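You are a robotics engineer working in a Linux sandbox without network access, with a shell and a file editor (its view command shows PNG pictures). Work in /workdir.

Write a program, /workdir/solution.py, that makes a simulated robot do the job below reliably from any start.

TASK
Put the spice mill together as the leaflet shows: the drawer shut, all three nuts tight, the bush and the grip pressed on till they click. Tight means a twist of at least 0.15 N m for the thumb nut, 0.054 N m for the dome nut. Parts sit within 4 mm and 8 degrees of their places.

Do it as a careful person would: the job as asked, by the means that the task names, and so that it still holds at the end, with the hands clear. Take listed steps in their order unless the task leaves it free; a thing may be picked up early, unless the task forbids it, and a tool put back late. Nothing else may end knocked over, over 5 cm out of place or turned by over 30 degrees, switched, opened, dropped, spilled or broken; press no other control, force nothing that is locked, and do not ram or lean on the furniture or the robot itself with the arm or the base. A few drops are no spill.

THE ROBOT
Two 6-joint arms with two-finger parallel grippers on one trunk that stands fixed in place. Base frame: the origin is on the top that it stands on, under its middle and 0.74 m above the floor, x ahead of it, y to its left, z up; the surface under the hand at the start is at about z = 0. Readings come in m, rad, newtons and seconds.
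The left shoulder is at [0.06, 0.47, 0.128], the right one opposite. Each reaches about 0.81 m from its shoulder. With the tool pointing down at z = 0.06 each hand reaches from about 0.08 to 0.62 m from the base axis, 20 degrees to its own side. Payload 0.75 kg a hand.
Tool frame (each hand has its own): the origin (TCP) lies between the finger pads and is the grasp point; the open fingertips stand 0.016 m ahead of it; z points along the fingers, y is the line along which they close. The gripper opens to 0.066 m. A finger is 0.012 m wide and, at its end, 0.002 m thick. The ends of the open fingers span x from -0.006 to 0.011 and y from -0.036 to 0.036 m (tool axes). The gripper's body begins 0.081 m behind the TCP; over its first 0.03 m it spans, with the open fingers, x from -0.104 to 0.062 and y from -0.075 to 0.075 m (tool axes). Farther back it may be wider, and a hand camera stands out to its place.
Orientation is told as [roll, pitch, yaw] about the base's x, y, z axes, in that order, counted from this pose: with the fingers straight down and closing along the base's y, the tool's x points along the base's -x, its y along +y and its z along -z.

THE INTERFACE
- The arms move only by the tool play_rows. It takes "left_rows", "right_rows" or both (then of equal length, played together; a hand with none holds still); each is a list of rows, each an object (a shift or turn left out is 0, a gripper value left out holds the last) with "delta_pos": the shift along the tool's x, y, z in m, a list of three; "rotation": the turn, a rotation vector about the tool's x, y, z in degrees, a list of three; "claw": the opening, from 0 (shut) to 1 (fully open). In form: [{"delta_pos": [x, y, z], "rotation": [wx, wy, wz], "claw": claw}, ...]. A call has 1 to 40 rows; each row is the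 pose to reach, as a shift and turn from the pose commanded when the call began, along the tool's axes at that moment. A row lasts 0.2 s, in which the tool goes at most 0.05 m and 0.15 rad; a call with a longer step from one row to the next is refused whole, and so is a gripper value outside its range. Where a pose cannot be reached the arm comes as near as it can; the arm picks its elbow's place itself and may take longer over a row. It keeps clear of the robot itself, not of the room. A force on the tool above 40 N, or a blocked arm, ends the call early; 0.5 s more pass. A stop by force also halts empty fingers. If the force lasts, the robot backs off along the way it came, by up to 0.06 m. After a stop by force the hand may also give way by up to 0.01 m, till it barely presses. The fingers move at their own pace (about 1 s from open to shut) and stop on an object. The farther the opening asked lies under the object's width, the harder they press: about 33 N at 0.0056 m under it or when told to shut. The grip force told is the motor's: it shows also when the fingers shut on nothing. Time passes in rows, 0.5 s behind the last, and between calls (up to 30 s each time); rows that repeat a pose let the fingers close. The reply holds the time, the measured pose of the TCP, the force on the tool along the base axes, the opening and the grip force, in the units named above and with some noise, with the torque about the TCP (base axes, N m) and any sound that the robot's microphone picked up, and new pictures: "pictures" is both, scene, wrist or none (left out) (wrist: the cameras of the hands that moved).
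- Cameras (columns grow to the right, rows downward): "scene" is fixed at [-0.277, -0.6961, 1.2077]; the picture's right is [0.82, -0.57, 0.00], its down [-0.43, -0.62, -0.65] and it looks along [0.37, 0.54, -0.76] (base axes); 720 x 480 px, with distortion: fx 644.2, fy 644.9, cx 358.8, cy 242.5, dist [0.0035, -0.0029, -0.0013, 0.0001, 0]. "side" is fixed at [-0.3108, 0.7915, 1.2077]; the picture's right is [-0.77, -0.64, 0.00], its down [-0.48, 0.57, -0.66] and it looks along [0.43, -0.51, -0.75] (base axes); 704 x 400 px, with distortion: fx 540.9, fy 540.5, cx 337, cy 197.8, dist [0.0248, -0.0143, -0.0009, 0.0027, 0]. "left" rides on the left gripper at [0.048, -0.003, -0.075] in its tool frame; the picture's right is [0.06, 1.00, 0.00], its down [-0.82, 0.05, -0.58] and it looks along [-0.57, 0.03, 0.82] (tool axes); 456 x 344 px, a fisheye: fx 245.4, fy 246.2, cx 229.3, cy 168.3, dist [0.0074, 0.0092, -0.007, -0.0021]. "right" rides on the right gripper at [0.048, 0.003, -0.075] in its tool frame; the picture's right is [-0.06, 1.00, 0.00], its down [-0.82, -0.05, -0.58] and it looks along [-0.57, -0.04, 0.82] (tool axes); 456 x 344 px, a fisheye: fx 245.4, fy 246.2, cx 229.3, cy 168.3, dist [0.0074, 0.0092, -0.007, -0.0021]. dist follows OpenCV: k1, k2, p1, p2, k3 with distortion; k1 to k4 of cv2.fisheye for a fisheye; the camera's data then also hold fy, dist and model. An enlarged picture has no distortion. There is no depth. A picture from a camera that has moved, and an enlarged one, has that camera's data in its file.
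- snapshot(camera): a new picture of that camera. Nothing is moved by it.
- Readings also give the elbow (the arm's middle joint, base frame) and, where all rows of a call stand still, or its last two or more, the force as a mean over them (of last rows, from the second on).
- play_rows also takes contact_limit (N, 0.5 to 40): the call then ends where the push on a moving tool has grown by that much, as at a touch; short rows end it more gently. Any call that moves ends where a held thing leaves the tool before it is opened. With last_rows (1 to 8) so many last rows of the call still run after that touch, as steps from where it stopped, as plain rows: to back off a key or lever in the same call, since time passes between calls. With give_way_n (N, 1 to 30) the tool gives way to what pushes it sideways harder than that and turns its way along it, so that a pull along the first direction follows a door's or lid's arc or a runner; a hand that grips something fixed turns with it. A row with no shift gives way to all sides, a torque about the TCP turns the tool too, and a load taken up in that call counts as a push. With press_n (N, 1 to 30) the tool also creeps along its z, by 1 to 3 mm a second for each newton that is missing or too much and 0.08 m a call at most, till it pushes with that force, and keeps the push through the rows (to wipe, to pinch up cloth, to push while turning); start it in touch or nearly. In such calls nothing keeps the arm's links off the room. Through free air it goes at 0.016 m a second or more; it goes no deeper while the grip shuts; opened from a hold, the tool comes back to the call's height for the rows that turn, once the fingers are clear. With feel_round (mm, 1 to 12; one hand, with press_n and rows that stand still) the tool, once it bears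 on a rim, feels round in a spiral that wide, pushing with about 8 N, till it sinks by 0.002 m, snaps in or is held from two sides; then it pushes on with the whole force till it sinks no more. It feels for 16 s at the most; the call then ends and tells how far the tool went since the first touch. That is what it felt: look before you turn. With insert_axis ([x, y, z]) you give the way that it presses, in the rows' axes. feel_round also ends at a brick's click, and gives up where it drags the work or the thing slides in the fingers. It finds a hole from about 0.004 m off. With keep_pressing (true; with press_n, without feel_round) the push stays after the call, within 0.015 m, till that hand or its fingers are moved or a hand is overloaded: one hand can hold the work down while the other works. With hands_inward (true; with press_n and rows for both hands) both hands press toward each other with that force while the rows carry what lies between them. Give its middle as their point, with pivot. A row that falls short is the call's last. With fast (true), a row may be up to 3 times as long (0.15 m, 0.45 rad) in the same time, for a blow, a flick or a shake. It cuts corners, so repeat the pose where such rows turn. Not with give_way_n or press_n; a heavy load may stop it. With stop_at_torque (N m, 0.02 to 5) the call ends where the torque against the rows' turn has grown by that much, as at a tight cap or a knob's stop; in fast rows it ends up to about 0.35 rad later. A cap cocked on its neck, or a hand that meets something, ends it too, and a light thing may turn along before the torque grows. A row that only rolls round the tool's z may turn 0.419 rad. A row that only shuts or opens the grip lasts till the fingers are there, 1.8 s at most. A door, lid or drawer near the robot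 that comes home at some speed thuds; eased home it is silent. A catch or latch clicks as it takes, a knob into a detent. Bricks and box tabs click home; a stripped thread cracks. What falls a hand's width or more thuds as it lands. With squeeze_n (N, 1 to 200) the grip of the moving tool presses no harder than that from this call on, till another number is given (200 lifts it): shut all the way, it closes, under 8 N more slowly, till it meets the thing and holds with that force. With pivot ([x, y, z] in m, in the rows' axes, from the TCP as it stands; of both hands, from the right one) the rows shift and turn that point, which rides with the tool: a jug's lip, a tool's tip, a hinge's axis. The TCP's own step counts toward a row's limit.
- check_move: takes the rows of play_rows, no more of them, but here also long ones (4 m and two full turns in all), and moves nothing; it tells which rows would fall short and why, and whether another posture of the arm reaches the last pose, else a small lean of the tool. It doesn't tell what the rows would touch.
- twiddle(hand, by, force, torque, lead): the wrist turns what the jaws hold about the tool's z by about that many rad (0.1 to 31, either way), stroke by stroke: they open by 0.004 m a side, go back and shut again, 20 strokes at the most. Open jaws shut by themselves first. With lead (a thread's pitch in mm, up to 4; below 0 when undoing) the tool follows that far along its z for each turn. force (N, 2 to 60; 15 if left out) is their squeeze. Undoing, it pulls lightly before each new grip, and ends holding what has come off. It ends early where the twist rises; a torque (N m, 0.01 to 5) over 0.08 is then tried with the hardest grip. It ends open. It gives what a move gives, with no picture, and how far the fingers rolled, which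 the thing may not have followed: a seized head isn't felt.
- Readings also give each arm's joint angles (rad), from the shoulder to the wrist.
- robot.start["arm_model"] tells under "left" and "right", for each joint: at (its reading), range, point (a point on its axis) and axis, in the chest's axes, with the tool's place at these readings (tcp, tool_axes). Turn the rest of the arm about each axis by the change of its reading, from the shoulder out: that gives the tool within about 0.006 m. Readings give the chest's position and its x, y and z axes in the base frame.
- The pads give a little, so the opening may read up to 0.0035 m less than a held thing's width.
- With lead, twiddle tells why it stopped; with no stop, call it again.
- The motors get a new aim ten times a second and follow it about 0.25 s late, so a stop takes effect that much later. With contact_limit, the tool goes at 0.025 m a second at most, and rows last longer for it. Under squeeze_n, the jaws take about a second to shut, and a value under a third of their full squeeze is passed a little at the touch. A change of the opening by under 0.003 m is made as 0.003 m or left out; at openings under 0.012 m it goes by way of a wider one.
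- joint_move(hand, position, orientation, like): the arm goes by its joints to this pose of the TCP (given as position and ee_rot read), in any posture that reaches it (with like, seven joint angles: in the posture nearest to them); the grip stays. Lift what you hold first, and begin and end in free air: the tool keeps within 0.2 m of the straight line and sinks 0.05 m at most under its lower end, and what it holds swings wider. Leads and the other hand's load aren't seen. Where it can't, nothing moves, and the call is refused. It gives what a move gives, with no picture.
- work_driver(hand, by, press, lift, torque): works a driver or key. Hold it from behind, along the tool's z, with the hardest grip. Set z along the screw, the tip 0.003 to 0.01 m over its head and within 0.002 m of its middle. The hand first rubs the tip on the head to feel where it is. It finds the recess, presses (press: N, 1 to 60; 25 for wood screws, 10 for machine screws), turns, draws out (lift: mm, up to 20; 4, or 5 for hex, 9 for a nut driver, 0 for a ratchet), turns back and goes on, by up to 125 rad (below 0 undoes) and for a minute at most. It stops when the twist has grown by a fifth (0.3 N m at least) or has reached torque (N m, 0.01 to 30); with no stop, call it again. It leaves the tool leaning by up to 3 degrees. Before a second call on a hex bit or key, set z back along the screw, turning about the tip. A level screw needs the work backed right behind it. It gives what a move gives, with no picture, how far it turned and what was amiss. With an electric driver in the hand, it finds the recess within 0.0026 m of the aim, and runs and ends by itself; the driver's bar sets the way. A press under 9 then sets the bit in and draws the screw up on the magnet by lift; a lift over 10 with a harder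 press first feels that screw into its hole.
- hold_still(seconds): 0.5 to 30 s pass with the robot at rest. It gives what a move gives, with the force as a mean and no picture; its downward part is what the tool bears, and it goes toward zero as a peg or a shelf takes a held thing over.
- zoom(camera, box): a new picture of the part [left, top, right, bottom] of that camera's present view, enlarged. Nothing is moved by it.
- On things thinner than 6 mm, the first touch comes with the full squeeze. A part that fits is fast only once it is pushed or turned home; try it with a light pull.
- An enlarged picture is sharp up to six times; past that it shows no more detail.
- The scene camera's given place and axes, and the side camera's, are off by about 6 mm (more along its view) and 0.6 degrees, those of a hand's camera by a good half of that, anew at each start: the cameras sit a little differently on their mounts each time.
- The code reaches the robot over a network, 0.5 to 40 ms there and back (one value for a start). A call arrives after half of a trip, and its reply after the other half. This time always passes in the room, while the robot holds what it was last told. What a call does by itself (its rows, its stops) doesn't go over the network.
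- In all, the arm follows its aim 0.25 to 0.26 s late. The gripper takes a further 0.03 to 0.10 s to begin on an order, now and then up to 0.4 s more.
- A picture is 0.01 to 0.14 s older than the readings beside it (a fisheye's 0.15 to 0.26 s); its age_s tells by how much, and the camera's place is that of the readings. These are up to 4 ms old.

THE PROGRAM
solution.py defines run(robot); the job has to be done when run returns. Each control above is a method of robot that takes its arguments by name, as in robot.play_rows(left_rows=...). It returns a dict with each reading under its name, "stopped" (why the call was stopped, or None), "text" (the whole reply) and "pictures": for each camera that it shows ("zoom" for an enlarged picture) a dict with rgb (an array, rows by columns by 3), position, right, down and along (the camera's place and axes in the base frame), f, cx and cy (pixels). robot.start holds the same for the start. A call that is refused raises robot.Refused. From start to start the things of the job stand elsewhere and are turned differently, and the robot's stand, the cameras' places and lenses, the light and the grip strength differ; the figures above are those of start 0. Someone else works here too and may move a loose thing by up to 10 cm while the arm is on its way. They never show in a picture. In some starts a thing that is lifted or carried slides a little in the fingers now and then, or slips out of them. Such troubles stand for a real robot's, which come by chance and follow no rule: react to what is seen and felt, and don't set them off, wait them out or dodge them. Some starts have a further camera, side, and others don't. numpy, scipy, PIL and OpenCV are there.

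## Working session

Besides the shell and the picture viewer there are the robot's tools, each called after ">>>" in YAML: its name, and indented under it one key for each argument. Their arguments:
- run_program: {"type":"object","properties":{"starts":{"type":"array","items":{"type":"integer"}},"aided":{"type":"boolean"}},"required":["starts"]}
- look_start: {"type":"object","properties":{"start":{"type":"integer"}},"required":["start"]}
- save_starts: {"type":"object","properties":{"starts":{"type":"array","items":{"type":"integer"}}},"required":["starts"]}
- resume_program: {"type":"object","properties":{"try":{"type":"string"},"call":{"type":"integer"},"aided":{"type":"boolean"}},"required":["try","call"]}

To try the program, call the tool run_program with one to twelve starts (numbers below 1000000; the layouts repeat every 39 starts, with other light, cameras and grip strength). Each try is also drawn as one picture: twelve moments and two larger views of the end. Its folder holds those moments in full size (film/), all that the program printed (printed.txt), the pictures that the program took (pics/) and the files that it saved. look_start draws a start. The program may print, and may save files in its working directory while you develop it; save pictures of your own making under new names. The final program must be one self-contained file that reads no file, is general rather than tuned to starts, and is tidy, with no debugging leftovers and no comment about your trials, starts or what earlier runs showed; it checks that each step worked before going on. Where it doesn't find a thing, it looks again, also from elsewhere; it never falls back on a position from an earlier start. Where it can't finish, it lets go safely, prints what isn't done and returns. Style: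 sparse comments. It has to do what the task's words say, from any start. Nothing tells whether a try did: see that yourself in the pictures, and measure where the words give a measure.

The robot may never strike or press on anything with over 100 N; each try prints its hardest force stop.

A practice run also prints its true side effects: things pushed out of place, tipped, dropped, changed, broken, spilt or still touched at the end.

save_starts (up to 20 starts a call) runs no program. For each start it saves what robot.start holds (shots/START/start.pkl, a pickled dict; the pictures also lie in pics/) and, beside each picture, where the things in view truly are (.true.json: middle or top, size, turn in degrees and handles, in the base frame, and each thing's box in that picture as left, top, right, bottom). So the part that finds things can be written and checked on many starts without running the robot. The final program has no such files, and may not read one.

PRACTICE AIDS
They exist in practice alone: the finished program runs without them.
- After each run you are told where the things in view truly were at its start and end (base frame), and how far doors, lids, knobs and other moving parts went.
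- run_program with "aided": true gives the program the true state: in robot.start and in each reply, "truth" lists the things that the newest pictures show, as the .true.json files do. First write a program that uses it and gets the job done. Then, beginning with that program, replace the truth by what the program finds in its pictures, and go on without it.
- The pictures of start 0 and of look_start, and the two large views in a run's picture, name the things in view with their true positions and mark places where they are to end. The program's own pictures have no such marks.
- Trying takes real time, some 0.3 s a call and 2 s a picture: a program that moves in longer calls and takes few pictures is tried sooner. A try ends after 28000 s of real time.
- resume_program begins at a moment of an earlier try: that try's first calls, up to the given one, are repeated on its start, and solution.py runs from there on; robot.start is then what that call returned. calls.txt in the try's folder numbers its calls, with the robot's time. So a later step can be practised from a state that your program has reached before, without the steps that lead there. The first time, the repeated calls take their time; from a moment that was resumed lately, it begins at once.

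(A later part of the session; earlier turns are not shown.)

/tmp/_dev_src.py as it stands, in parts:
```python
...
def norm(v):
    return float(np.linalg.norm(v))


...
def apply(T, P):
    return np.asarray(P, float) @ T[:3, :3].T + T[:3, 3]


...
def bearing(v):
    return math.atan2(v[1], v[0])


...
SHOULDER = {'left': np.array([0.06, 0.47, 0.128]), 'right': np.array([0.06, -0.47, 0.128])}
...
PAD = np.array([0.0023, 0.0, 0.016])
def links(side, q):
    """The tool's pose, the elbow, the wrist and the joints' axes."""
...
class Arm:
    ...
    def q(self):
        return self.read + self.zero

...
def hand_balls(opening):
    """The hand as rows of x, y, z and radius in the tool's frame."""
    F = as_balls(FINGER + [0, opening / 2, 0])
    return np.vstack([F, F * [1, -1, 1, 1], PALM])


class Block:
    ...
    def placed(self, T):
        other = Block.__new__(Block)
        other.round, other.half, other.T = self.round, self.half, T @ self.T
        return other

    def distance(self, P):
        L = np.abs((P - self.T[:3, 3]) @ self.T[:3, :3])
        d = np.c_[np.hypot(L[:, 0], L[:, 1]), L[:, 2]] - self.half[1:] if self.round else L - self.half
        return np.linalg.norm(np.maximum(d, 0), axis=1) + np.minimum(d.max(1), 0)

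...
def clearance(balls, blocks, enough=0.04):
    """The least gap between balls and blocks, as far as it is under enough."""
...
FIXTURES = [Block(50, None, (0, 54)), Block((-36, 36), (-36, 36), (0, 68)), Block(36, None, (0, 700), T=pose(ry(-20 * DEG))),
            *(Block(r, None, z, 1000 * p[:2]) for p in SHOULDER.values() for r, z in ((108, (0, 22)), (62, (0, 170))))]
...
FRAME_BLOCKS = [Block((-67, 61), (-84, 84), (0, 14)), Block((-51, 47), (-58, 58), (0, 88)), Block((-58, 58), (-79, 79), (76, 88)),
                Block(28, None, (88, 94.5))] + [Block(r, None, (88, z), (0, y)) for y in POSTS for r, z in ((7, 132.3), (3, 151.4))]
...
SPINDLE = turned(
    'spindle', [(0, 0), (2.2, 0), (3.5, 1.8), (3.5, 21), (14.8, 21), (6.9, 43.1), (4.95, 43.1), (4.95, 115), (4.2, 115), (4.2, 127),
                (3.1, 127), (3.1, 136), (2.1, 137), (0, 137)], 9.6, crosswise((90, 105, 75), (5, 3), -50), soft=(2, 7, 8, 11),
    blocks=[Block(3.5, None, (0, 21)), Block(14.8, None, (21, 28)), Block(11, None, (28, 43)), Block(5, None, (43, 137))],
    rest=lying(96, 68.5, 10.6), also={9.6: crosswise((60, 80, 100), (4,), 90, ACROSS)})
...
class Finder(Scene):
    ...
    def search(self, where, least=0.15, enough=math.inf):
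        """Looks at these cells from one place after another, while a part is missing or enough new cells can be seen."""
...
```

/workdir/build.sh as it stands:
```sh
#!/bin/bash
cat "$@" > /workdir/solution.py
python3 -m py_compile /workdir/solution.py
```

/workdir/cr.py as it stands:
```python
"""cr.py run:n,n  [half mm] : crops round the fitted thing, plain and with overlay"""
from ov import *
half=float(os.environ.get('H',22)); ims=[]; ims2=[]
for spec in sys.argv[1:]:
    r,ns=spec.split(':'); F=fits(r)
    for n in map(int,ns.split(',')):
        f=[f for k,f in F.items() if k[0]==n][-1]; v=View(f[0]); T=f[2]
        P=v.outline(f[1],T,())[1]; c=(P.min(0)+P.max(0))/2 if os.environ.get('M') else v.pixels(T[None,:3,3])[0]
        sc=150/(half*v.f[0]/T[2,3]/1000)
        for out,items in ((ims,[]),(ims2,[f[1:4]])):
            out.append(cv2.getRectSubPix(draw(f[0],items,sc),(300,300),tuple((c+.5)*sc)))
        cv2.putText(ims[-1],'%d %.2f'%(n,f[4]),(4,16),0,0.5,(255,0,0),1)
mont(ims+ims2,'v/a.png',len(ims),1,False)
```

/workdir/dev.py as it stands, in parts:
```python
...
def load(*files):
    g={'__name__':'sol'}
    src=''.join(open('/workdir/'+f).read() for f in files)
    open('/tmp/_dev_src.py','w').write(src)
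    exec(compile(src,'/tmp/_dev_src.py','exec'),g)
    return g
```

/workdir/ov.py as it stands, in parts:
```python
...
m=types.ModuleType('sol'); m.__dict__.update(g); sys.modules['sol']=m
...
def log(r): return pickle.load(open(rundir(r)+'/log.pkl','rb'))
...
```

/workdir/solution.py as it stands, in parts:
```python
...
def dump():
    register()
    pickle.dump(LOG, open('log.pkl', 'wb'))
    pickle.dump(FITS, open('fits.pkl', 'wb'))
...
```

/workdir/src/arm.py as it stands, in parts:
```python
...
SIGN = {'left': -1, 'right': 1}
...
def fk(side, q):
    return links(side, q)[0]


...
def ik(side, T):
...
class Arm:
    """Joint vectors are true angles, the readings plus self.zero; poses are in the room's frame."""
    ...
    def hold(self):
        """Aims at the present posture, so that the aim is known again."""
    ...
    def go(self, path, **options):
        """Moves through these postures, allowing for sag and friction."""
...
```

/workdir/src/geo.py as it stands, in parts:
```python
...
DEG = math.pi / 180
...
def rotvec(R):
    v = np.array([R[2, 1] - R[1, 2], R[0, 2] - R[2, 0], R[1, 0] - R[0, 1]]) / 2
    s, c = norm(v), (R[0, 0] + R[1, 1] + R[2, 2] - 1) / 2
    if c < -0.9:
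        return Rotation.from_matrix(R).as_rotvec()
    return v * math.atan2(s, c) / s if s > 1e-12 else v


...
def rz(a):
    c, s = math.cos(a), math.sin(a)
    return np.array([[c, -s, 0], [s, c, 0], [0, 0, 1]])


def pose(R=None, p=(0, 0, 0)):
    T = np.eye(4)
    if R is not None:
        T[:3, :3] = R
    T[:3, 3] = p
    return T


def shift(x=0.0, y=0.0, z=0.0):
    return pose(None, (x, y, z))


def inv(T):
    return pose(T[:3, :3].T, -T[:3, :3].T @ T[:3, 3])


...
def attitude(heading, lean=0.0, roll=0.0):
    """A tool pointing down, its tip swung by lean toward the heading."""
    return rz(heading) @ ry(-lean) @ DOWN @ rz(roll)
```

View /workdir/v/a.png

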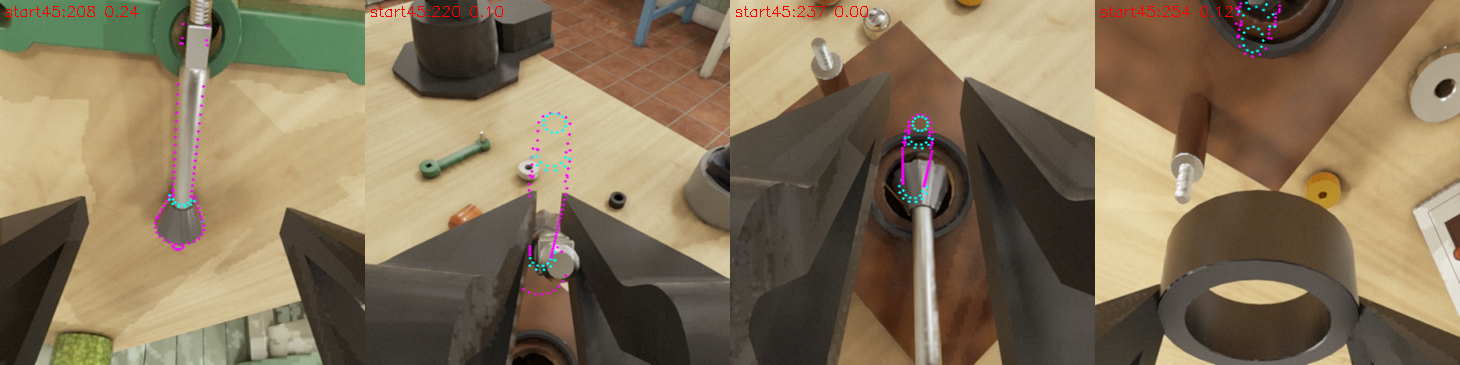

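```bash
cd /workdir; awk '$1>=930 && $1<=985' runs/031_start51/trace.txt | cut -c1-170 | grep -v "blob \[[^]]*\]$" | head -22; echo; grep -B6 "missed" runs/031_start46/trace.txt | cut -c1-170; grep -B4 "missed the spin" runs/031_start51/trace.txt | cut -c1-170;  grep -B8 "out of reach" runs/031_start46/trace.txt | cut -c1-170
```

```text
931   sight grip 0.45 [ 0.25 -0.72  0.65]
938 TROUBLE the fingers missed the grip
944   plan grip 0.6s right final 3.56 [-103.07 -205.79] [  0.33 -79.7 ] lean [25, 60]
947   sight grip 0.46 [-0.41  0.59 -0.13]
954 TROUBLE the fingers missed the grip
960   plan grip 0.7s right final 3.69 [-103.44 -205.23] [  0.33 -79.7 ] lean [21, 70]
963   sight grip 0.37 [ 0.34 -0.34 -0.24]
966   settle True 1 [ 1.71 -0.27  0.61] -> [ 1.19  0.13  0.73  0.01 -0.29 -0.24]
971 TROUBLE the fingers missed the grip
977   plan grip 0.8s right final 4.89 [-103.12 -205.55] [  0.33 -79.7 ] lean [37, 50]
981   sight grip 0.43 [ 0.21 -0.43  0.18]

906   roll True 2.31 M 0.01 F [0.3 0.2 0.2] tip [  1.26  -1.09 185.44] 20.80
911   TRUE dome nut [  1.   0. 193.] 173.00 1 [0.184, 0.203] 
911 == 16 grip t 1261.00
911   plan grip 0.6s right final 1.48 [-252.69 -179.47] [  0.52 -80.05] lean [34, 50]
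914   sight grip 0.36 [0.8  0.02 2.08]
917   settle True 1 [-0.1   1.86  1.69] -> [-0.77  0.69  1.25  0.7   0.11  0.36]
922 TROUBLE the fingers missed the grip
230   plan spindle 2.3s left final 2.98 [ 41.82 437.49] [0. 0.] lean [26, 70]
234   sight spindle 0.41 [ 1.37 -4.13 -4.32]
239   settle True 3 [ 1.38 -0.7   0.82] -> [-0.14 -0.38  0.25 -0.37 -0.47  0.17]
243   settle False 3 [-2.91  0.76 -4.8 ] -> [-0.33  0.21 -3.43  0.17 -0.15 -0.02]
246 TROUBLE the fingers missed the spindle
449   feed 2 left 14.82 [-0.06  1.73  2.82  0.94 -1.53  0.27] F [ 1.8 -1.4  3.2]
452   hold? 0.24 0.25 [-0.04 -0.03  0.08 -0.06 -0.01  0.02]
452   hold 0.24 open 15.30 [ 0.17 -0.09  0.06  0.03 -0.2   0.03]
454   settle True 0 [-0.29 -0.5   0.25] -> [-0.29 -0.5   0.25 -0.02  0.19  0.31]
455   feed 1 left 12.96 [ 1.95  0.32  0.96 -0.03 -0.87 -0.06] F [ 1.5 -3.2  7.3]
457   feed 1 left 4.17 [ 2.41 -0.52 -7.83 -0.06 -0.69 -0.12] F [ 3.  -2.4  6.2]
460   hold? 0.10 0.23 [  0.29   0.21  -1.08   0.06 -17.55  -0.19]
460   hold 0.23 open 15.30 [  0.15   0.22   9.79  -0.11 -18.11   0.08]
460 TROUBLE a pose is out of reach
```

```bash
cd /workdir; export OMP_NUM_THREADS=1; python3 - <<'E'
from ov import *
for r,a,b in (('031_start51',931,938),('031_start51',963,971),('031_start46',914,922),('031_start51',234,246)):
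  for l in log(r):
    if l['tag']=='move' and (a<=l['n']<=b): print(l['n'],l['side'],apply(l['T'],PAD)*1000,l['T'][:3,2],l['f'],'%.1f'%(l['opening']*1000))
  print()
E
awk '$1>=425 && $1<=460' runs/031_start46/trace.txt | cut -c1-150 | head -20;  H=35 python3 cr.py 031_start51:931,947,963 031_start46:914
```

```text
932 right [-118.83 -221.73   65.82] [ 0.16  0.58 -0.8 ] [-0.8 -0.8  1.2] 39.6
934 right [-118.8  -221.61   51.48] [ 0.16  0.58 -0.8 ] [0.1 0.3 0.8] 39.6
935 right [-118.8  -221.61   51.48] [ 0.16  0.58 -0.8 ] [-0.9  0.4  1.1] 39.6
937 right [-118.61 -223.08   50.58] [ 0.16  0.58 -0.8 ] [0.6 0.6 0.2] 39.6
938 right [-119.12 -223.27  105.64] [ 0.16  0.58 -0.8 ] [ 0.4 -0.1 -2.7] 39.6

964 right [-120.3  -222.33   60.12] [-0.06  0.35 -0.94] [ 1.4 -0.3  0.7] 42.0
965 right [-118.97 -222.35   36.98] [-0.06  0.35 -0.93] [0.3 0.2 1.9] 38.9
966 right [-118.45 -222.74   36.86] [-0.06  0.35 -0.93] [0.7 0.3 1.4] 38.9
968 right [-116.43 -222.9    19.11] [-0.05  0.35 -0.93] [ 0.   0.5 -1.5] 38.9
969 right [-116.45 -222.87   19.12] [-0.05  0.35 -0.93] [-1.1 -0.1 -0.7] 38.9
970 right [-117.23 -223.34   37.66] [-0.05  0.35 -0.94] [ 0.5 -0.1 -1.9] 38.9
971 right [-116.65 -223.33   92.83] [-0.06  0.35 -0.94] [ 0.2 -0.1 -2.3] 38.9

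915 right [-269.97 -188.86   60.73] [ 0.51  0.24 -0.82] [-0.2  0.8 -0.8] 38.7
916 right [-269.95 -189.57   37.09] [ 0.52  0.22 -0.83] [-1.2  0.3  2.2] 38.7
917 right [-269.29 -188.4    37.53] [ 0.52  0.21 -0.83] [-0.3 -0.9  0.3] 38.7
919 right [-268.55 -186.32   20.73] [ 0.52  0.22 -0.83] [-1.2  0.7  1.5] 38.7
920 right [-268.54 -186.33   20.73] [ 0.52  0.22 -0.83] [-1.5  0.7  1.8] 38.7
921 right [-270.43 -188.34   39.39] [ 0.51  0.22 -0.83] [-0.2  1.7 -1.8] 38.7
922 right [-272.63 -189.27   94.94] [ 0.5   0.22 -0.83] [ 0.8  0.8 -2. ] 38.7

235 left [ 29.13 524.6   57.12] [ 0.05 -0.43 -0.9 ] [-0.1  0.1  0.9] 21.6
236 left [ 30.98 520.38  27.9 ] [ 0.05 -0.47 -0.88] [-0.1  0.5  2.1] 21.6
237 left [ 30.09 520.23  27.78] [ 0.05 -0.47 -0.88] [-0.8  0.6  1.4] 21.6
238 left [ 30.7  520.35  27.88] [ 0.05 -0.47 -0.88] [-1.  -0.3  0.7] 21.6
239 left [ 32.49 520.07  28.47] [ 0.05 -0.47 -0.88] [-0.5  0.5  1.4] 21.6
240 left [ 35.27 518.93   3.53] [ 0.05 -0.47 -0.88] [0.4 0.8 1.6] 21.6
241 left [ 33.07 519.51   2.17] [ 0.05 -0.48 -0.88] [-4.3  4.2 13.4] 20.6
242 left [ 33.02 519.52   2.16] [ 0.06 -0.48 -0.88] [-4.7  6.  17.1] 20.6
243 left [ 32.69 519.47   2.16] [ 0.05 -0.48 -0.88] [-1.3  0.7  7.4] 21.4
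244 left [ 32.6  519.47   2.25] [ 0.05 -0.48 -0.88] [-0.1  0.2  6.1] 21.6
245 left [ 32.54 520.03  27.82] [ 0.06 -0.47 -0.88] [ 0.3  0.6 -2.7] 21.6
246 left [ 32.47 521.46  82.19] [ 0.06 -0.46 -0.88] [ 0.1 -0.4 -2.9] 21.6

427   sight bridge 0.31 [-2.39 -0.33 -0.03]
430   settle True 1 [-0.12 -2.07 -1.27] -> [-0.3  -1.11  1.93 -0.06 -0.29 -0.1 ]
434   settle True 3 [-0.25  0.6  -1.55] -> [-0.18  0.33 -0.29 -0.02 -0.2  -0.04]
439   hold? 0.24 0.24 [-0.1  -0.    0.28 -0.22 -0.07  0.19]
439   hold 0.24 open 15.30 [ 0.59  0.1   0.35  0.55 -0.1  -0.07]
441   frame 0.60 [ 0.58 -0.04  0.02] [-0.    0.01  0.04]
443   tip 0.18 [  3.19   9.17 192.63] 0 [60.0]
443   enter [  3.19   9.17 192.63]
445   settle True 0 [ 0.12 -0.86  0.08] -> [ 0.12 -0.86  0.08 -0.35  0.33  0.25]
446   feed 1 left 14.78 [-0.85 -0.49  2.78  0.53 -0.59  0.09] F [ 2.8 -4.2  5.3]
449   feed 2 left 14.82 [-0.06  1.73  2.82  0.94 -1.53  0.27] F [ 1.8 -1.4  3.2]
452   hold? 0.24 0.25 [-0.04 -0.03  0.08 -0.06 -0.01  0.02]
452   hold 0.24 open 15.30 [ 0.17 -0.09  0.06  0.03 -0.2   0.03]
454   settle True 0 [-0.29 -0.5   0.25] -> [-0.29 -0.5   0.25 -0.02  0.19  0.31]
455   feed 1 left 12.96 [ 1.95  0.32  0.96 -0.03 -0.87 -0.06] F [ 1.5 -3.2  7.3]
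457   feed 1 left 4.17 [ 2.41 -0.52 -7.83 -0.06 -0.69 -0.12] F [ 3.  -2.4  6.2]
460   hold? 0.10 0.23 [  0.29   0.21  -1.08   0.06 -17.55  -0.19]
460   hold 0.23 open 15.30 [  0.15   0.22   9.79  -0.11 -18.11   0.08]
460 TROUBLE a pose is out of reach
```

View /workdir/v/a.png

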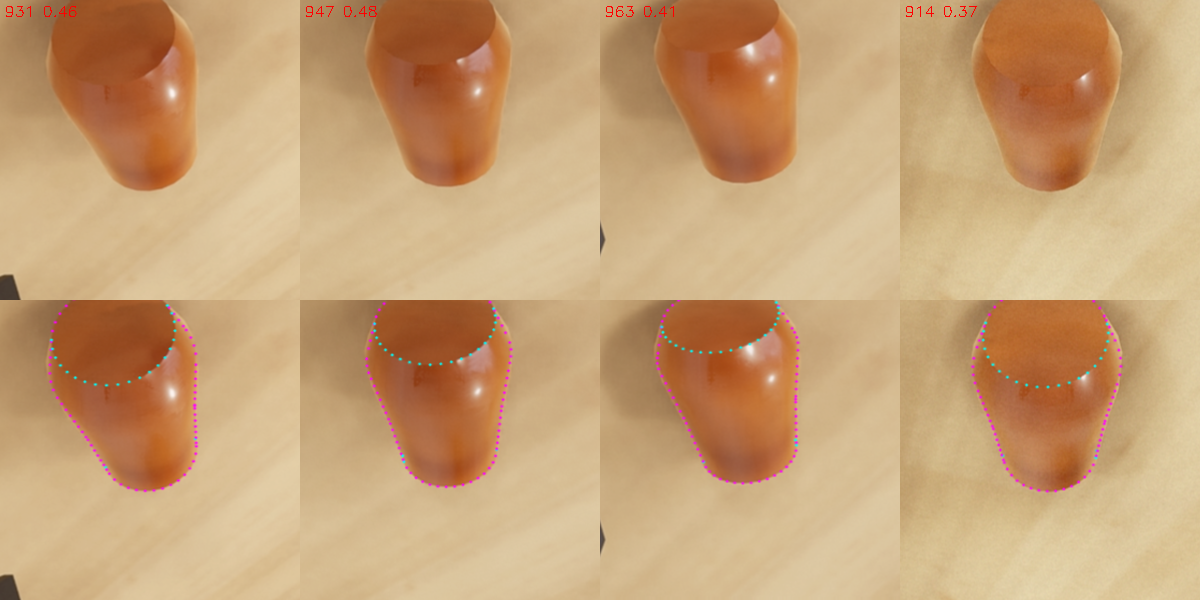

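```bash
cd /workdir; export OMP_NUM_THREADS=1; python3 - <<'E'
from ov import *
import re
for d in sorted(glob.glob('runs/031_*')+glob.glob('runs/029_*')):
  r=os.path.basename(d); L=log(r)
  for i,l in enumerate(L):
    if l['tag']=='call' and 'out of reach' in l['text']:
        mv=next(m for m in L[i:] if m['tag']=='move')
        print(r,l['n'],[x for x in l['text'].split('\n') if 'out of reach' in x][0][:330], mv['side'],mv['read'],mv['T'][:3,3]*1000)
E
```

```text
029_start8 440 left hand out of reach, approached as far as the arm can: row 2 (row 2: the arm would meet the robot's body; short by 0.008 m and 0.0 rad) left [-1.18 -0.36  2.6   0.34  1.06 -2.25] [-154.3   491.41   54.13]
029_start8 482 left hand out of reach, approached as far as the arm can: row 10 (row 10: joint 5 at its end (1 is at the shoulder); short by 0.017 m and 0.0 rad) left [ 0.72  0.75  0.24 -0.02  2.14  0.7 ] [107.43  48.91 271.4 ]
031_start46 918 right hand out of reach, approached as far as the arm can: row 2 (row 2: the arm would meet the robot's body; short by 0.006 m and 0.0 rad) right [ 2.23 -0.23  2.71 -0.81  0.97  2.21] [-275.16 -189.02   35.23]
031_start51 918 right hand out of reach, approached as far as the arm can: row 2 (row 2: the arm would meet the robot's body; short by 0.004 m and 0.0 rad) right [ 0.06 -0.65  2.76  0.23  0.88 -1.  ] [-119.63 -225.07   54.87]
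031_start51 933 right hand out of reach, approached as far as the arm can: row 2 (row 2: the arm would meet the robot's body; short by 0.009 m and 0.0 rad) right [-0.55 -0.49  2.77  0.66  1.15 -1.74] [-119.97 -229.6    65.48]
031_start51 936 right hand out of reach, approached as far as the arm can: row 1 (row 1: the arm would meet the robot's body; short by 0.01 m and 0.0 rad) right [-0.56 -0.48  2.77  0.66  1.15 -1.75] [-119.84 -231.04   64.59]
031_start51 949 right hand out of reach, approached as far as the arm can: row 1 (row 1: the arm would meet the robot's body; short by 0.004 m and 0.0 rad) right [-0.2  -0.75  2.8   0.45  0.95 -1.37] [-119.92 -227.64   66.95]
031_start51 952 right hand out of reach, approached as far as the arm can: row 1 (row 1: the arm would meet the robot's body; short by 0.015 m and 0.017 rad) right [-0.21 -0.74  2.8   0.46  0.95 -1.38] [-118.99 -227.95   66.23]
031_start51 967 right hand out of reach, approached as far as the arm can: row 2 (row 2: the arm would meet the robot's body; short by 0.008 m and 0.0 rad) right [-0.14 -0.35  2.69  0.41  0.94 -1.28] [-114.12 -226.84   34.62]
031_start51 983 right hand out of reach, approached as far as the arm can: row 2 (row 2: the arm would meet the robot's body; short by 0.012 m and 0.0 rad) right [-0.56 -0.48  2.77  0.66  1.16 -1.74] [-119.69 -230.99   65.79]
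031_start51 986 right hand out of reach, approached as far as the arm can: row 1 (row 1: the arm would meet the robot's body; short by 0.009 m and 0.0 rad) right [-0.56 -0.48  2.77  0.66  1.15 -1.74] [-119.67 -231.6    64.14]
031_start51 999 right hand out of reach, approached as far as the arm can: row 2 (row 2: the arm would meet the robot's body; short by 0.015 m and 0.0 rad) right [-0.21 -0.74  2.8   0.46  0.95 -1.37] [-119.84 -227.4    66.37]
031_start51 1002 right hand out of reach, approached as far as the arm can: row 1 (row 1: the arm would meet the robot's body; short by 0.016 m and 0.017 rad) right [-0.21 -0.74  2.8   0.46  0.95 -1.38] [-119.74 -227.78   66.3 ]
031_start51 1017 right hand out of reach, approached as far as the arm can: row 2 (row 2: the arm would meet the robot's body; short by 0.008 m and 0.0 rad) right [-0.13 -0.34  2.69  0.4   0.94 -1.27] [-113.57 -226.35   32.79]
```

```bash
cd /workdir; export OMP_NUM_THREADS=1; cat > t51.py <<'E'
from ov import *
rows=[]
def seg(P,a,b):
    t=np.clip((P-a)@(b-a)/((b-a)@(b-a)),0,1); return np.linalg.norm(P-a-t[:,None]*(b-a),axis=1)
for d in sorted(glob.glob('runs/031_*')+glob.glob('runs/029_*')):
  r=os.path.basename(d); L=log(r); bad=False
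  for i,l in enumerate(L):
    if l['tag']=='call' and "robot's body" in l['text']: bad=True
    if l['tag']=='move':
        s=l['side']; q=l['read']
        if q[2]>2.45 or bad:
            T,e,w,_=links(s,q); S=SHOULDER[s]
            pts=apply(T,[(0,0,0),(0,0,-0.096),(0.05,0,-0.084),(-0.086,0,-0.116),(0,0.07,-0.096),(0,-0.07,-0.096),(0,0,-0.2)])
            rows.append((bad,r[4:],l['n'],q[2],seg(pts,S*[1,1,0],S)*1000,seg(pts,S,e)*1000))
        bad=False
for r in rows:
    if r[0]: print(r[1],r[2],'%.2f'%r[3],r[4].round(),r[5].round())
print()
ok=[r for r in rows if not r[0]]
for j in range(7):
    for c in (4,5):
        r=min(ok,key=lambda r:r[c][j]); print(j,c,r[1],r[2],'%.2f'%r[3],r[4].round(),r[5].round())
print(np.sort([r[3] for r in ok])[-30:])
E
python3 t51.py
```

```text
start8 440 2.60 [171. 176. 194. 178. 244. 112. 219.] [186. 176. 194. 174. 244. 112. 202.]
start46 919 2.71 [197. 177. 168. 210. 245. 111. 189.] [216. 177. 176. 204. 245. 111. 177.]
start51 919 2.76 [160. 143. 112. 216. 110. 197. 173.] [176. 143. 112. 216. 110. 197. 164.]
start51 934 2.77 [155. 137. 112. 202.  92. 197. 171.] [168. 137. 114. 200.  91. 197. 162.]
start51 937 2.77 [155. 136. 112. 201.  91. 197. 170.] [168. 136. 114. 199.  90. 197. 162.]
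start51 950 2.80 [158. 132. 107. 201.  94. 190. 162.] [169. 132. 107. 201.  94. 190. 154.]
start51 953 2.80 [159. 133. 108. 201.  94. 191. 162.] [170. 133. 108. 201.  94. 191. 154.]
start51 968 2.69 [164. 163. 132. 232. 122. 218. 194.] [189. 163. 134. 232. 122. 219. 182.]
start51 984 2.77 [155. 137. 112. 203.  93. 197. 172.] [168. 137. 114. 201.  92. 197. 163.]
start51 987 2.77 [155. 137. 112. 202.  92. 197. 171.] [168. 137. 115. 200.  91. 197. 162.]
start51 1000 2.80 [158. 132. 107. 201.  94. 190. 162.] [170. 132. 107. 201.  94. 190. 154.]
start51 1003 2.80 [158. 132. 107. 201.  94. 190. 161.] [170. 132. 107. 201.  94. 190. 154.]
start51 1018 2.69 [164. 164. 133. 233. 124. 219. 195.] [190. 165. 136. 233. 124. 221. 182.]

0 4 start44 342 2.60 [153. 162. 158. 201. 228. 100. 220.] [157. 162. 158. 194. 228.  97. 203.]
0 5 start51 994 2.61 [154. 158. 120. 234. 131. 206. 216.] [154. 157. 120. 228. 115. 206. 200.]
1 4 start51 951 2.80 [158. 132. 107. 201.  94. 190. 162.] [169. 132. 107. 201.  94. 190. 154.]
1 5 start51 951 2.80 [158. 132. 107. 201.  94. 190. 162.] [169. 132. 107. 201.  94. 190. 154.]
2 4 start51 1001 2.80 [158. 132. 107. 201.  94. 190. 162.] [170. 132. 107. 201.  94. 190. 154.]
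2 5 start51 951 2.80 [158. 132. 107. 201.  94. 190. 162.] [169. 132. 107. 201.  94. 190. 154.]
3 4 start58 351 2.57 [165. 188. 228. 129. 165. 230. 229.] [198. 188. 232. 125. 166. 231. 210.]
3 5 start58 350 2.55 [163. 186. 226. 131. 163. 228. 232.] [189. 186. 228. 125. 163. 229. 212.]
4 4 start51 935 2.77 [155. 137. 112. 202.  92. 197. 171.] [168. 137. 114. 200.  91. 197. 162.]
4 5 start51 935 2.77 [155. 137. 112. 202.  92. 197. 171.] [168. 137. 114. 200.  91. 197. 162.]
5 4 start44 326 2.64 [155. 157. 157. 192. 225.  92. 209.] [163. 157. 157. 186. 225.  91. 194.]
5 5 start44 326 2.64 [155. 157. 157. 192. 225.  92. 209.] [163. 157. 157. 186. 225.  91. 194.]
6 4 start46 435 2.85 [235. 185. 164. 230. 148. 238. 147.] [260. 189. 182. 228. 154. 240. 141.]
6 5 start46 435 2.85 [235. 185. 164. 230. 148. 238. 147.] [260. 189. 182. 228. 154. 240. 141.]
[2.74 2.74 2.74 2.74 2.74 2.76 2.76 2.76 2.76 2.77 2.77 2.77 2.77 2.77 2.77 2.77 2.78 2.79 2.79 2.79 2.79 2.8  2.8  2.83 2.83 2.84 2.84 2.84 2.85 2.85]
```

```bash
cd /workdir; cat > exp/e12.py <<'E'

import pickle, re
def run(robot):
    out = []
    chance = np.random.default_rng(1)
    for side in ('right', 'left'):
        arm = Arm(robot, side)
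        arm.hold()
        for heading in (-45, 0, 45, 90, 135):
            a = heading * DEG * SIGN[side]
            S = SHOULDER[side]
            arm.go([ik(side, pose(attitude(a), [*(S[:2] + 0.24 * rz(a)[:2, 0]), 0.26]))], claw=0.04, rest=2)
            back = inv(fk(side, arm.sent))
            n = 0
            while n < 120:
                b = a + chance.uniform(-25, 25) * DEG
                r, z = chance.uniform(0.12, 0.23), chance.uniform(0.018, 0.04)
                R = attitude(b + chance.uniform(-math.pi, math.pi), chance.uniform(-45, 45) * DEG)
                T = pose(R, [*(S[:2] + r * rz(b)[:2, 0]), z])
                qs = [ik(side, shift(z=h) @ T) for h in (0.16, 0.08, 0)]
                if any(q is None for q in qs) or abs(qs[0][5]) > 2.6: continue
                n += 1
                mid = [fk(side, arm.sent + (qs[0] - arm.sent) * t) for t in (0.25, 0.5, 0.75)]
                rows = [back @ U for U in mid + [shift(z=h) @ T for h in np.linspace(0.16, 0, 17)]]
                rows = [{'delta_pos': D[:3, 3].tolist(), 'rotation': np.degrees(rotvec(D[:3, :3])).tolist()} for D in rows]
                try: text = robot.check_move(**{side + '_rows': rows})['text']
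                except robot.Refused as e: text = 'REFUSED ' + str(e)
                out.append((side, T, text))
        arm.go([ik(side, pose(attitude(0), [0.3, S[1], 0.27]))])
    pickle.dump(out, open('probe.pkl', 'wb'))
E
./build.sh src/geo.py src/vis.py src/arm.py exp/e12.py; tail -3 solution.py
```

```text
                out.append((side, T, text))
        arm.go([ik(side, pose(attitude(0), [0.3, S[1], 0.27]))])
    pickle.dump(out, open('probe.pkl', 'wb'))
```

>>> run_program:
  starts: [0]
  aided: true

```text
start 0: the program ran to its end; ended at 61 s after 1214 calls; force stops 0; side effects: none; picture: runs/032_start0/film.png
truly, at the start (base frame, m): mill drawer middle [0.104, 0.1, 0.021], turned -91.0 degrees; grinding spindle middle [0.306, 0.481, 0.01], turned 40.0 degrees; grinding ring middle [0.201, -0.002, 0.01], turned -79.0 degrees; brass hopper middle [0.101, 0.286, 0.018], turned -2.0 degrees; mill bridge middle [0.378, 0.332, 0.006], turned 153.0 degrees; spacer middle [0.274, -0.114, 0.006], turned -139.0 degrees; notched collar middle [0.211, -0.126, 0.005], turned 119.0 degrees; mill crank middle [0.392, -0.149, 0.012], turned 67.0 degrees; thumb nut middle [0.44, -0.027, 0.007], turned 46.0 degrees; thumb nut middle [0.44, -0.36, 0.007], turned -18.0 degrees; nylon bush middle [0.197, -0.062, 0.009], turned 127.0 degrees; dome nut middle [0.237, -0.208, 0.01], turned -45.0 degrees; crank grip middle [0.329, -0.413, 0.013], turned -1.0 degrees; spindle block middle [0.445, 0.2, 0.011], turned -90.0 degrees; split peas jar middle [0.715, 0.65, 0.09], turned -85.0 degrees
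truly, at the end (base frame, m): mill drawer middle [0.104, 0.1, 0.021], turned -91.0 degrees; grinding spindle middle [0.306, 0.481, 0.01], turned 40.0 degrees; grinding ring middle [0.201, -0.002, 0.01], turned -79.0 degrees; brass hopper middle [0.101, 0.286, 0.018], turned -2.0 degrees; mill bridge middle [0.378, 0.332, 0.006], turned 153.0 degrees; spacer middle [0.274, -0.114, 0.006], turned -139.0 degrees; notched collar middle [0.211, -0.126, 0.005], turned 119.0 degrees; mill crank middle [0.392, -0.149, 0.012], turned 67.0 degrees; thumb nut middle [0.44, -0.027, 0.007], turned 46.0 degrees; thumb nut middle [0.44, -0.36, 0.007], turned -18.0 degrees; nylon bush middle [0.197, -0.062, 0.009], turned 127.0 degrees; dome nut middle [0.237, -0.208, 0.01], turned -45.0 degrees; crank grip middle [0.329, -0.413, 0.013], turned -1.0 degrees; spindle block middle [0.445, 0.2, 0.011], turned -90.0 degrees
```

```bash
cd /workdir; export OMP_NUM_THREADS=1; python3 - <<'E'
import pickle,re,collections
o=pickle.load(open('runs/032_start0/probe.pkl','rb'))
print(collections.Counter(re.sub(r'[\d.]+','#',t)[:110] for _,_,t in o).most_common(8))
print([t for _,_,t in o if 'body' in t][0])
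E
```

```text
[('every row is in reach', 661), ("right hand would fall short: row #, #, #, #, #, #, #, # (row #: the arm would meet the robot's body; short by ", 46), ("left hand would fall short: row #, #, #, #, #, #, # (row #: the arm would meet the robot's body; short by # m ", 44), ("left hand would fall short: row #, #, #, #, #, #, #, # (row #: the arm would meet the robot's body; short by #", 42), ("right hand would fall short: row #, #, #, #, #, #, # (row #: the arm would meet the robot's body; short by # m", 40), ("right hand would fall short: row #, #, #, #, # (row #: the arm would meet the robot's body; short by # m and #", 36), ("right hand would fall short: row #, #, #, # (row #: the arm would meet the robot's body; short by # m and # ra", 31), ("left hand would fall short: row #, #, #, # (row #: the arm would meet the robot's body; short by # m and # rad", 30)]
right hand would fall short: row 13, 14, 15, 16, 17, 18, 19, 20 (row 13: the arm would meet the robot's body; short by 0.006 m and 0.0 rad; no clear posture reaches the last pose from here)
```

```bash
cd /workdir; export OMP_NUM_THREADS=1; cat > t52.py <<'E'
from ov import *
import re
from scipy.optimize import least_squares
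o=pickle.load(open('runs/032_start0/probe.pkl','rb'))
B=[];OK=[]
for side,T,t in o:
    if t.startswith('every'): OK.append((side,T)); continue
    m_=re.search(r"\(row (\d+): the arm would meet the robot's body; short by ([\d.]+) m and ([\d.]+)",t)
    if not m_: continue
    row=int(m_[1])
    if row<6: continue
    h=np.linspace(0.16,0,17)[row-4]+float(m_[2])
    B.append((side,shift(z=h)@T))
print(len(B),len(OK))
H=hand_balls(0.04)
def near(side,T,H=H):
    S=SHOULDER[side]; P=apply(T,H[:,:3])-S*[1,1,0]; P[:,1]*=-SIGN[side]*-1
    return P
from scipy.spatial import cKDTree
blocks=lambda side:[b for b in FIXTURES if norm(b.T[:2,3]-SHOULDER[side][:2])<0.01]
def gap(side,T): return clearance(np.c_[apply(T,H[:,:3]),H[:,3]],blocks(side),0.2)
gb=np.array([gap(*x) for x in B])*1000; go=np.array([gap(*x) for x in OK])*1000
print(np.percentile(gb,[0,5,25,50,75,90,95,99,100])); print(np.percentile(go,[0,1,5,25,50]))
import matplotlib
E
python3 t52.py 2>&1 | head; python3 -c "import matplotlib" 2>&1 | tail -1
```

```text
535 661
[-33.04 -10.73   5.1   16.93  30.59  42.89  51.42  76.86 105.46]
[-5.61 10.54 20.24 37.51 54.76]
Traceback (most recent call last):
  File "/workdir/t52.py", line 24, in <module>
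    import matplotlib
ModuleNotFoundError: No module named 'matplotlib'
ModuleNotFoundError: No module named 'matplotlib'
```

```bash
cd /workdir; export OMP_NUM_THREADS=1; cat >> t52.py <<'E'
E
sed -i '/^import matplotlib/d' t52.py; cat >> t52.py <<'E'
for side in ('right','left'):
    b=np.array([math.degrees(bearing(T[:2,3]-SHOULDER[s][:2])) for s,T in B if s==side]); g=gb[[s==side for s,T in B]]
    print(side,[(a,np.percentile(g[(b>=a)&(b<a+20)],[10,50,90]).round().tolist()) for a in range(-170,170,20) if ((b>=a)&(b<a+20)).sum()>4])
def rel(side,T):
    return shift(*-SHOULDER[side]*[1,1,0])@T
TB=np.array([rel(*x) for x in B]); TO=np.array([rel(*x) for x in OK])
# direction of the base as seen in the tool frame
az=np.degrees([bearing(inv(T)[:2,3]+inv(T)[:2,2]*0.1) for T in TB])
print([(a,np.percentile(gb[(az>=a)&(az<a+30)],[10,50,90]).round().tolist()) for a in range(-180,180,30)])
pickle.dump((TB,TO),open('/tmp/self.pkl','wb'))
print('tcp z',np.percentile(TB[:,2,3],[0,10,50,90,100]))
E
python3 t52.py
```

```text
535 661
[-33.04 -10.73   5.1   16.93  30.59  42.89  51.42  76.86 105.46]
[-5.61 10.54 20.24 37.51 54.76]
right [(-70, [-9.0, 12.0, 24.0]), (-50, [-1.0, 9.0, 28.0]), (-30, [-8.0, 13.0, 35.0]), (-10, [-10.0, 10.0, 33.0]), (10, [2.0, 12.0, 32.0]), (30, [-1.0, 15.0, 41.0]), (50, [-1.0, 8.0, 25.0]), (70, [-3.0, 14.0, 33.0]), (90, [-4.0, 14.0, 36.0]), (110, [6.0, 18.0, 34.0]), (130, [-2.0, 29.0, 63.0]), (150, [20.0, 43.0, 74.0])]
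left [(-170, [16.0, 43.0, 94.0]), (-150, [2.0, 32.0, 52.0]), (-130, [-10.0, 20.0, 41.0]), (-110, [-4.0, 16.0, 44.0]), (-90, [-14.0, 19.0, 30.0]), (-70, [-5.0, 8.0, 29.0]), (-50, [-1.0, 11.0, 28.0]), (-30, [-2.0, 20.0, 40.0]), (-10, [-4.0, 9.0, 38.0]), (10, [-2.0, 14.0, 37.0]), (30, [-8.0, 14.0, 28.0]), (50, [-7.0, 18.0, 41.0])]
[(-180, [-33.0, -13.0, 20.0]), (-150, [-12.0, 8.0, 31.0]), (-120, [0.0, 14.0, 37.0]), (-90, [3.0, 20.0, 37.0]), (-60, [-9.0, 16.0, 45.0]), (-30, [2.0, 27.0, 62.0]), (0, [-0.0, 30.0, 61.0]), (30, [-1.0, 21.0, 43.0]), (60, [-0.0, 19.0, 36.0]), (90, [5.0, 17.0, 39.0]), (120, [-5.0, 10.0, 37.0]), (150, [-20.0, -12.0, 9.0])]
tcp z [0.02 0.04 0.08 0.11 0.15]
```

```bash
cd /workdir; export OMP_NUM_THREADS=1; cat > t53.py <<'E'
import numpy as np,pickle
from scipy.optimize import least_squares
np.set_printoptions(linewidth=200,suppress=True,precision=0)
TB,TO=pickle.load(open('/tmp/self.pkl','rb'))
def cyl(P,R,z):
    d=np.stack([np.hypot(P[...,0],P[...,1])-R,P[...,2]-z],-1); return np.linalg.norm(np.maximum(d,0),axis=-1)+np.minimum(d.max(-1),0)
def boxd(P,x0,y,z):
    d=np.stack([np.abs(P[...,0]-x0/2)-abs(x0)/2,np.abs(P[...,1])-y,P[...,2]-z],-1); return np.linalg.norm(np.maximum(d,0),axis=-1)+np.minimum(d.max(-1),0)
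def gap(x,T):
    S=x[7:].reshape(-1,4); S=np.vstack([S,S*[1,-1,1,1]])
    P=np.einsum('nij,kj->nki',T[:,:3,:3],S[:,:3])+T[:,None,:3,3]*1000
    d=np.minimum(np.minimum(cyl(P,*x[:2]),cyl(P,*x[2:4])),boxd(P,*x[4:7]))-S[:,3]
    return d.min(1)
best=None
for seed in range(12):
    rng=np.random.default_rng(seed)
    x0=np.r_[108,22,62,170,-150,50,60, 0,25,0,15, 0,35,-50,30, 0,60,-96,35, 55,0,-84,45, -60,0,-116,35, 0,0,-150,50].astype(float)
    x0+=rng.normal(0,8,len(x0))*(seed>0)
    r=least_squares(lambda x:np.r_[gap(x,TB),np.minimum(gap(x,TO),0),(x-x0)*0.03],x0,loss='soft_l1',f_scale=3)
    if best is None or r.cost<best.cost: best=r
x=best.x; print(x[:7]); print(x[7:].reshape(-1,4)); print(np.percentile(gap(x,TB),[0,5,25,50,75,90,95,99,100]),np.percentile(gap(x,TO),[0,1,5]))
E
python3 t53.py
```

```text
[ 119.   97.   74.  156. -197.   71.  107.]
[[   2.   16.    2.    4.]
 [  -1.   24.  -34.   14.]
 [   1.   60.  -84.    7.]
 [  28.  -43.  -47.   -6.]
 [ -94.   21.  -95.   -4.]
 [  51.  -36. -152.    0.]]
[-19.  -6.  -2.   0.   2.   4.   6.  10.  14.] [-7. -3.  2.]
```

```bash
cd /workdir; export OMP_NUM_THREADS=1; cat > t54.py <<'E'
from ov import *
exec(open('t53.py').read().split('def gap')[0])
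H=hand_balls(0.04)*1000
def gap(x,T):
    P=np.einsum('nij,kj->nki',T[:,:3,:3],H[:,:3])+T[:,None,:3,3]*1000
    return (np.minimum(np.minimum(cyl(P,*x[:2]),cyl(P,*x[2:4])),boxd(P,*x[4:7]))-H[:,3]*x[7]).min(1)
x0=np.array([118,95,74,156,-197,71,107,0.])
for fix in (0,None):
    f=lambda x: np.r_[gap(x,TB),np.minimum(gap(x,TO),0),(x-x0)*([0.03]*7+[1e4 if fix==0 else 0])]
    x=least_squares(f,x0,loss='soft_l1',f_scale=3).x
    print(x[:7],'%.2f'%x[7],np.percentile(gap(x,TB),[0,5,25,50,75,90,95,99,100]),np.percentile(gap(x,TO),[0,1,5]))
Ts=[]
for r,ns in (('031_start46',[919]),('031_start51',[919,934,950,968,1018]),('029_start8',[440])):
    for l in log(r):
        if l['tag']=='move' and l['n'] in ns: Ts.append(shift(*-SHOULDER[l['side']]*[1,1,0])@fk(l['side'],l['read']))
print(gap(x,np.array(Ts)))
E
python3 t54.py
```

```text
[ 118.   87.   75.  148. -199.   68.   97.] 0.00 [-12.  -7.  -2.  -0.   2.   8.  15.  27.  30.] [-9. -2.  4.]
[ 116.   88.   57.  155. -199.   66.   97.] 0.78 [-20.  -6.  -2.   0.   2.   3.   5.  12.  16.] [-7. -3.  3.]
[13.  2. -0.  1.  3.  3. 15.]
```

```bash
cd /workdir; export OMP_NUM_THREADS=1; grep -B14 "ring does not go" runs/031_start51/trace.txt runs/031_start66/trace.txt runs/031_start42/trace.txt -h | grep -v "settle True\|hold?" | cut -c1-130 | tail -42; grep -h " tip " runs/031*/trace.txt | grep -v roll| awk '{printf "%s ", $3}'
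```

```text
368   hold 0.33 open 43.20 [-0.05 -0.01  0.03 -0.04  0.07 -0.  ]
374   feed 1 left 6.62 [ 3.46 -0.07  2.62 -0.57 -1.29  1.15] F [-1.7 -0.6 14.7]
376   feed 1 left 5.47 [ 5.9  -0.17  1.47 -1.43 -2.22  2.4 ] F [-1.4  0.  22.7]
379   hold 0.33 open 43.20 [-0.02  0.01  0.03  0.02  0.02 -0.  ]
387   feed 1 left 7.95 [ 4.07 -0.34  3.95 -0.93 -1.67  0.92] F [-2.3 -1.8 19.2]
389   feed 1 left 7.30 [ 6.32  0.14  3.3  -1.7  -2.82  2.14] F [-3.5 -0.5 30.3]
392   hold 0.36 open 43.20 [-0.07 -0.01  0.03  0.02  0.15 -0.  ]
406   feed 1 left 8.20 [ 3.71 -0.29  4.2  -0.76 -2.12  0.22] F [-2.6 -2.4 22.9]
408   feed 1 left 7.19 [ 7.29  0.07  3.19 -1.45 -3.35  1.42] F [-2.  -0.5 31.9]
408 TROUBLE the ring does not go in
--
381   hold 0.34 open 43.00 [-0.01 -0.03  0.01 -0.05  0.03  0.  ]
394   feed 1 left 8.73 [ 4.4   0.53  4.74 -0.36 -2.19  1.09] F [ 0.1  0.7 12.6]
396   feed 1 left 8.24 [ 6.99  0.41  4.24 -0.98 -3.45  2.09] F [-0.6  0.5 21.3]
399   hold 0.34 open 43.00 [ 0.07  0.01  0.    0.03 -0.16 -0.  ]
409   feed 1 left 9.74 [ 3.67 -0.83  5.74 -0.3  -1.63  0.15] F [-1.   0.9 11.6]
411   feed 1 left 9.39 [ 6.72 -0.85  5.39 -0.84 -2.71  0.89] F [-2.1 -0.3 22.4]
414   hold 0.34 open 43.00 [-0.08  0.03 -0.    0.04  0.23  0.  ]
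426   feed 1 left 9.01 [ 3.9  -0.08  5.01 -0.55 -1.84  1.08] F [-0.5 -0.2 10.5]
428   feed 1 left 8.70 [ 6.7  -0.56  4.7  -1.3  -3.17  1.63] F [-0.5  0.9 19.8]
428 TROUBLE the ring does not go in
--
389   hold 0.31 open 43.20 [-0.22  0.04 -3.11 -0.31  3.64 -0.  ]
391   frame 0.53 [ 0.31  0.2  -0.02] [ 0.    0.01 -0.02]
393   tip 0.30 [  0.9   -0.65 193.01] 0 [76.0]
393   enter [  0.9   -0.65 193.01]
398   feed 2 left -1.77 [ -0.63   0.36 -13.77   0.17   0.41  -0.11] F [ 2.6 -5.8  0. ]
398   enter [ 0.31  0.2  94.48]
411   feed 6 left 0.17 [ 2.4   0.21 -3.83  0.42 -1.59 -0.54] F [ 1.9 -3.8  6.2]
412   feed 1 left 4.64 [ 2.76  0.1   2.64  1.12 -2.2  -1.43] F [ 1.9 -3.5 10.9]
414   feed 1 left 5.11 [ 3.4   0.1   3.12  1.39 -2.85 -1.77] F [ 1.7 -1.9 15.2]
416   feed 1 left 6.09 [ 4.22  0.06  4.09  1.68 -3.92 -2.16] F [-0.2  0.  20.7]
417 TROUBLE the ring does not go home
0.30 0.28 0.32 0.37 0.08 0.30 0.13 0.10 0.27 0.35 0.28 0.34 0.19 0.19 0.17 0.08 0.30 0.34 0.31 0.26 0.12 0.10 0.11 0.11 0.08 0.13 0.20 0.17 0.15 0.33 0.18 0.23 0.31 0.28 0.21 0.21 0.08 0.26 0.32 0.41 0.32 0.36 0.26 0.32 0.23 0.09 0.28 0.36 0.32 0.38 0.34 0.35 0.14 0.33 0.29 0.39 0.28 0.33 0.22 0.24 0.30 0.29 0.23 0.18 0.27 0.34 0.32 0.29 0.21 0.16 
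```

```bash
cd /workdir; export OMP_NUM_THREADS=1; cat > t55.py <<'E'
from ov import *
import re
sp=[b.placed(shift(z=0.056)) for b in SPINDLE.blocks]
for d in sorted(glob.glob('runs/031_*')):
    r=os.path.basename(d); L=[l for l in log(r) if l['tag']=='move' and l['held'] and l['held'][0]=='ring' and norm(l['held'][1][:2,3])<0.012 and l['held'][1][2,3]<0.105]
    groups=[]
    for l in L:
        if not groups or l['n']>groups[-1][-1]['n']+25: groups.append([])
        groups[-1].append(l)
    for G in groups:
        l=min(G,key=lambda l:l['held'][1][2,3]); T=l['T']; H=hand_balls(l['opening']+0.001); Bs=np.c_[apply(T,H[:,:3]),H[:,3]]
        D=np.array([b.distance(Bs[:,:3])-Bs[:,3] for b in FRAME_BLOCKS[4:]]); i,j=np.unravel_index(D.argmin(),D.shape)
        print(r,l['n'],l['side'],'ring z %.1f'%(l['held'][1][2,3]*1000),'head %.0f lean %.0f'%(math.degrees(bearing(-T[:3,0])),math.degrees(math.acos(-T[2,2]))),'post %.1f'%(D.min()*1000),H[j]*1000,'spindle %.1f'%(clearance(Bs,sp)*1000),'tip in tool',apply(inv(T),(0,0,.193))*1000, 'posts',apply(inv(T),[(0,.062,.1514),(0,-.062,.1514)]).round(3).ravel()*1000)
E
python3 t55.py
```

```text
031_start39 330 left ring z 87.9 head -60 lean 24 post 7.0 [ 23.5   27.55 -54.     0.  ] spindle 11.8 tip in tool [-33.57   0.96 -73.26] posts [ 32.  32. -56. -66. -31. -14.]
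031_start41 338 left ring z 87.6 head -60 lean 24 post 5.3 [ 23.5   32.35 -54.     0.  ] spindle 14.5 tip in tool [-34.76   0.44 -71.98] posts [ 31.  31. -56. -67. -31. -12.]
031_start42 412 left ring z 90.6 head -62 lean 31 post 3.7 [ 23.5  27.5 -54.    0. ] spindle 11.9 tip in tool [-40.05   1.79 -61.28] posts [ 28.  30. -53. -66. -29.   2.]
031_start42 519 left ring z 88.0 head -46 lean 20 post 7.3 [ 23.5  50.  -54.    0. ] spindle 8.7 tip in tool [-27.78   0.6  -74.04] posts [ 29.  43. -50. -56. -43. -20.]
031_start45 270 left ring z 99.5 head -62 lean 27 post 12.6 [ 21.04  44.81 -42.     0.  ] spindle 10.2 tip in tool [-33.89   7.28 -54.95] posts [ 34.  36. -43. -63. -22.   7.]
031_start45 316 left ring z 100.3 head -76 lean 26 post 18.2 [ 23.5  27.5 -54.    0. ] spindle 10.3 tip in tool [-29.73   6.48 -60.26] posts [ 43.  22. -49. -66.  -9.   3.]
031_start45 370 left ring z 101.0 head -46 lean 26 post 4.1 [ 21.04  44.81 -42.     0.  ] spindle 11.4 tip in tool [-32.24   4.87 -57.75] posts [ 26.  49. -40. -54. -37.  -0.]
031_start45 423 left ring z 99.1 head -91 lean 26 post 16.7 [ 50.   0. -84.  15.] spindle 10.3 tip in tool [-28.43   4.1  -61.63] posts [ 45.   4. -51. -66.   6.   3.]
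031_start45 480 left ring z 100.1 head -31 lean 24 post 13.2 [ 10.52  44.81 -42.     0.  ] spindle 12.5 tip in tool [-33.46   3.73 -56.94] posts [ 13.  57. -33. -46. -48.  -5.]
031_start45 530 left ring z 99.3 head -107 lean 25 post 21.5 [ 50.   0. -84.  15.] spindle 12.6 tip in tool [-27.81   5.07 -60.74] posts [ 43. -14. -49. -64.  22.   2.]
031_start45 578 left ring z 101.0 head -16 lean 25 post 20.2 [  0.33  41.24 -32.     0.  ] spindle 12.7 tip in tool [-35.61   3.32 -56.08] posts [ -3.  64. -27. -33. -55. -10.]
031_start45 626 left ring z 100.7 head -46 lean 25 post 5.7 [ 21.04  44.81 -42.     0.  ] spindle 11.3 tip in tool [-32.28   5.95 -56.89] posts [ 26.  49. -38. -55. -37.  -0.]
031_start46 374 right ring z 87.6 head 59 lean 25 post 4.5 [ 23.5 -32.4 -54.    0. ] spindle 12.9 tip in tool [-35.58   2.71 -71.93] posts [-67.  36. -12.  30. -29. -56.]
031_start51 375 right ring z 95.8 head 49 lean 29 post 4.5 [ 21.04 -44.81 -42.     0.  ] spindle 12.9 tip in tool [-34.11  -2.93 -61.42] posts [-55.  40.  -4.  27. -43. -46.]
031_start51 472 right ring z 87.7 head 29 lean 24 post 2.7 [ 10.52 -49.61 -42.     0.  ] spindle 14.9 tip in tool [-34.88  -1.27 -71.61] posts [-45.  53. -21.  10. -55. -46.]
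031_start58 309 left ring z 87.3 head -60 lean 25 post 3.9 [ 23.5   32.55 -54.     0.  ] spindle 15.4 tip in tool [-36.44   1.74 -71.25] posts [ 30.  32. -56. -68. -29. -11.]
031_start59 475 left ring z 88.0 head -48 lean 22 post 6.3 [ 23.5  50.1 -54.    0. ] spindle 9.6 tip in tool [-29.01   3.08 -73.85] posts [ 29.  44. -52. -56. -40. -19.]
031_start66 397 right ring z 98.1 head 49 lean 29 post 3.4 [ 21.04 -44.71 -42.     0.  ] spindle 12.9 tip in tool [-34.64  -3.04 -60.15] posts [-55.  40.  -2.  26. -44. -46.]
031_start66 488 right ring z 87.1 head 30 lean 24 post 6.2 [ 18.69 -41.24 -32.     0.  ] spindle 11.4 tip in tool [-34.43  -0.38 -72.42] posts [-46.  53. -22.  11. -54. -47.]
031_start75 370 right ring z 87.3 head 60 lean 24 post 5.3 [ 23.5  -32.35 -54.     0.  ] spindle 14.2 tip in tool [-34.65   0.21 -72.27] posts [-66.  32. -13.  31. -31. -56.]
```

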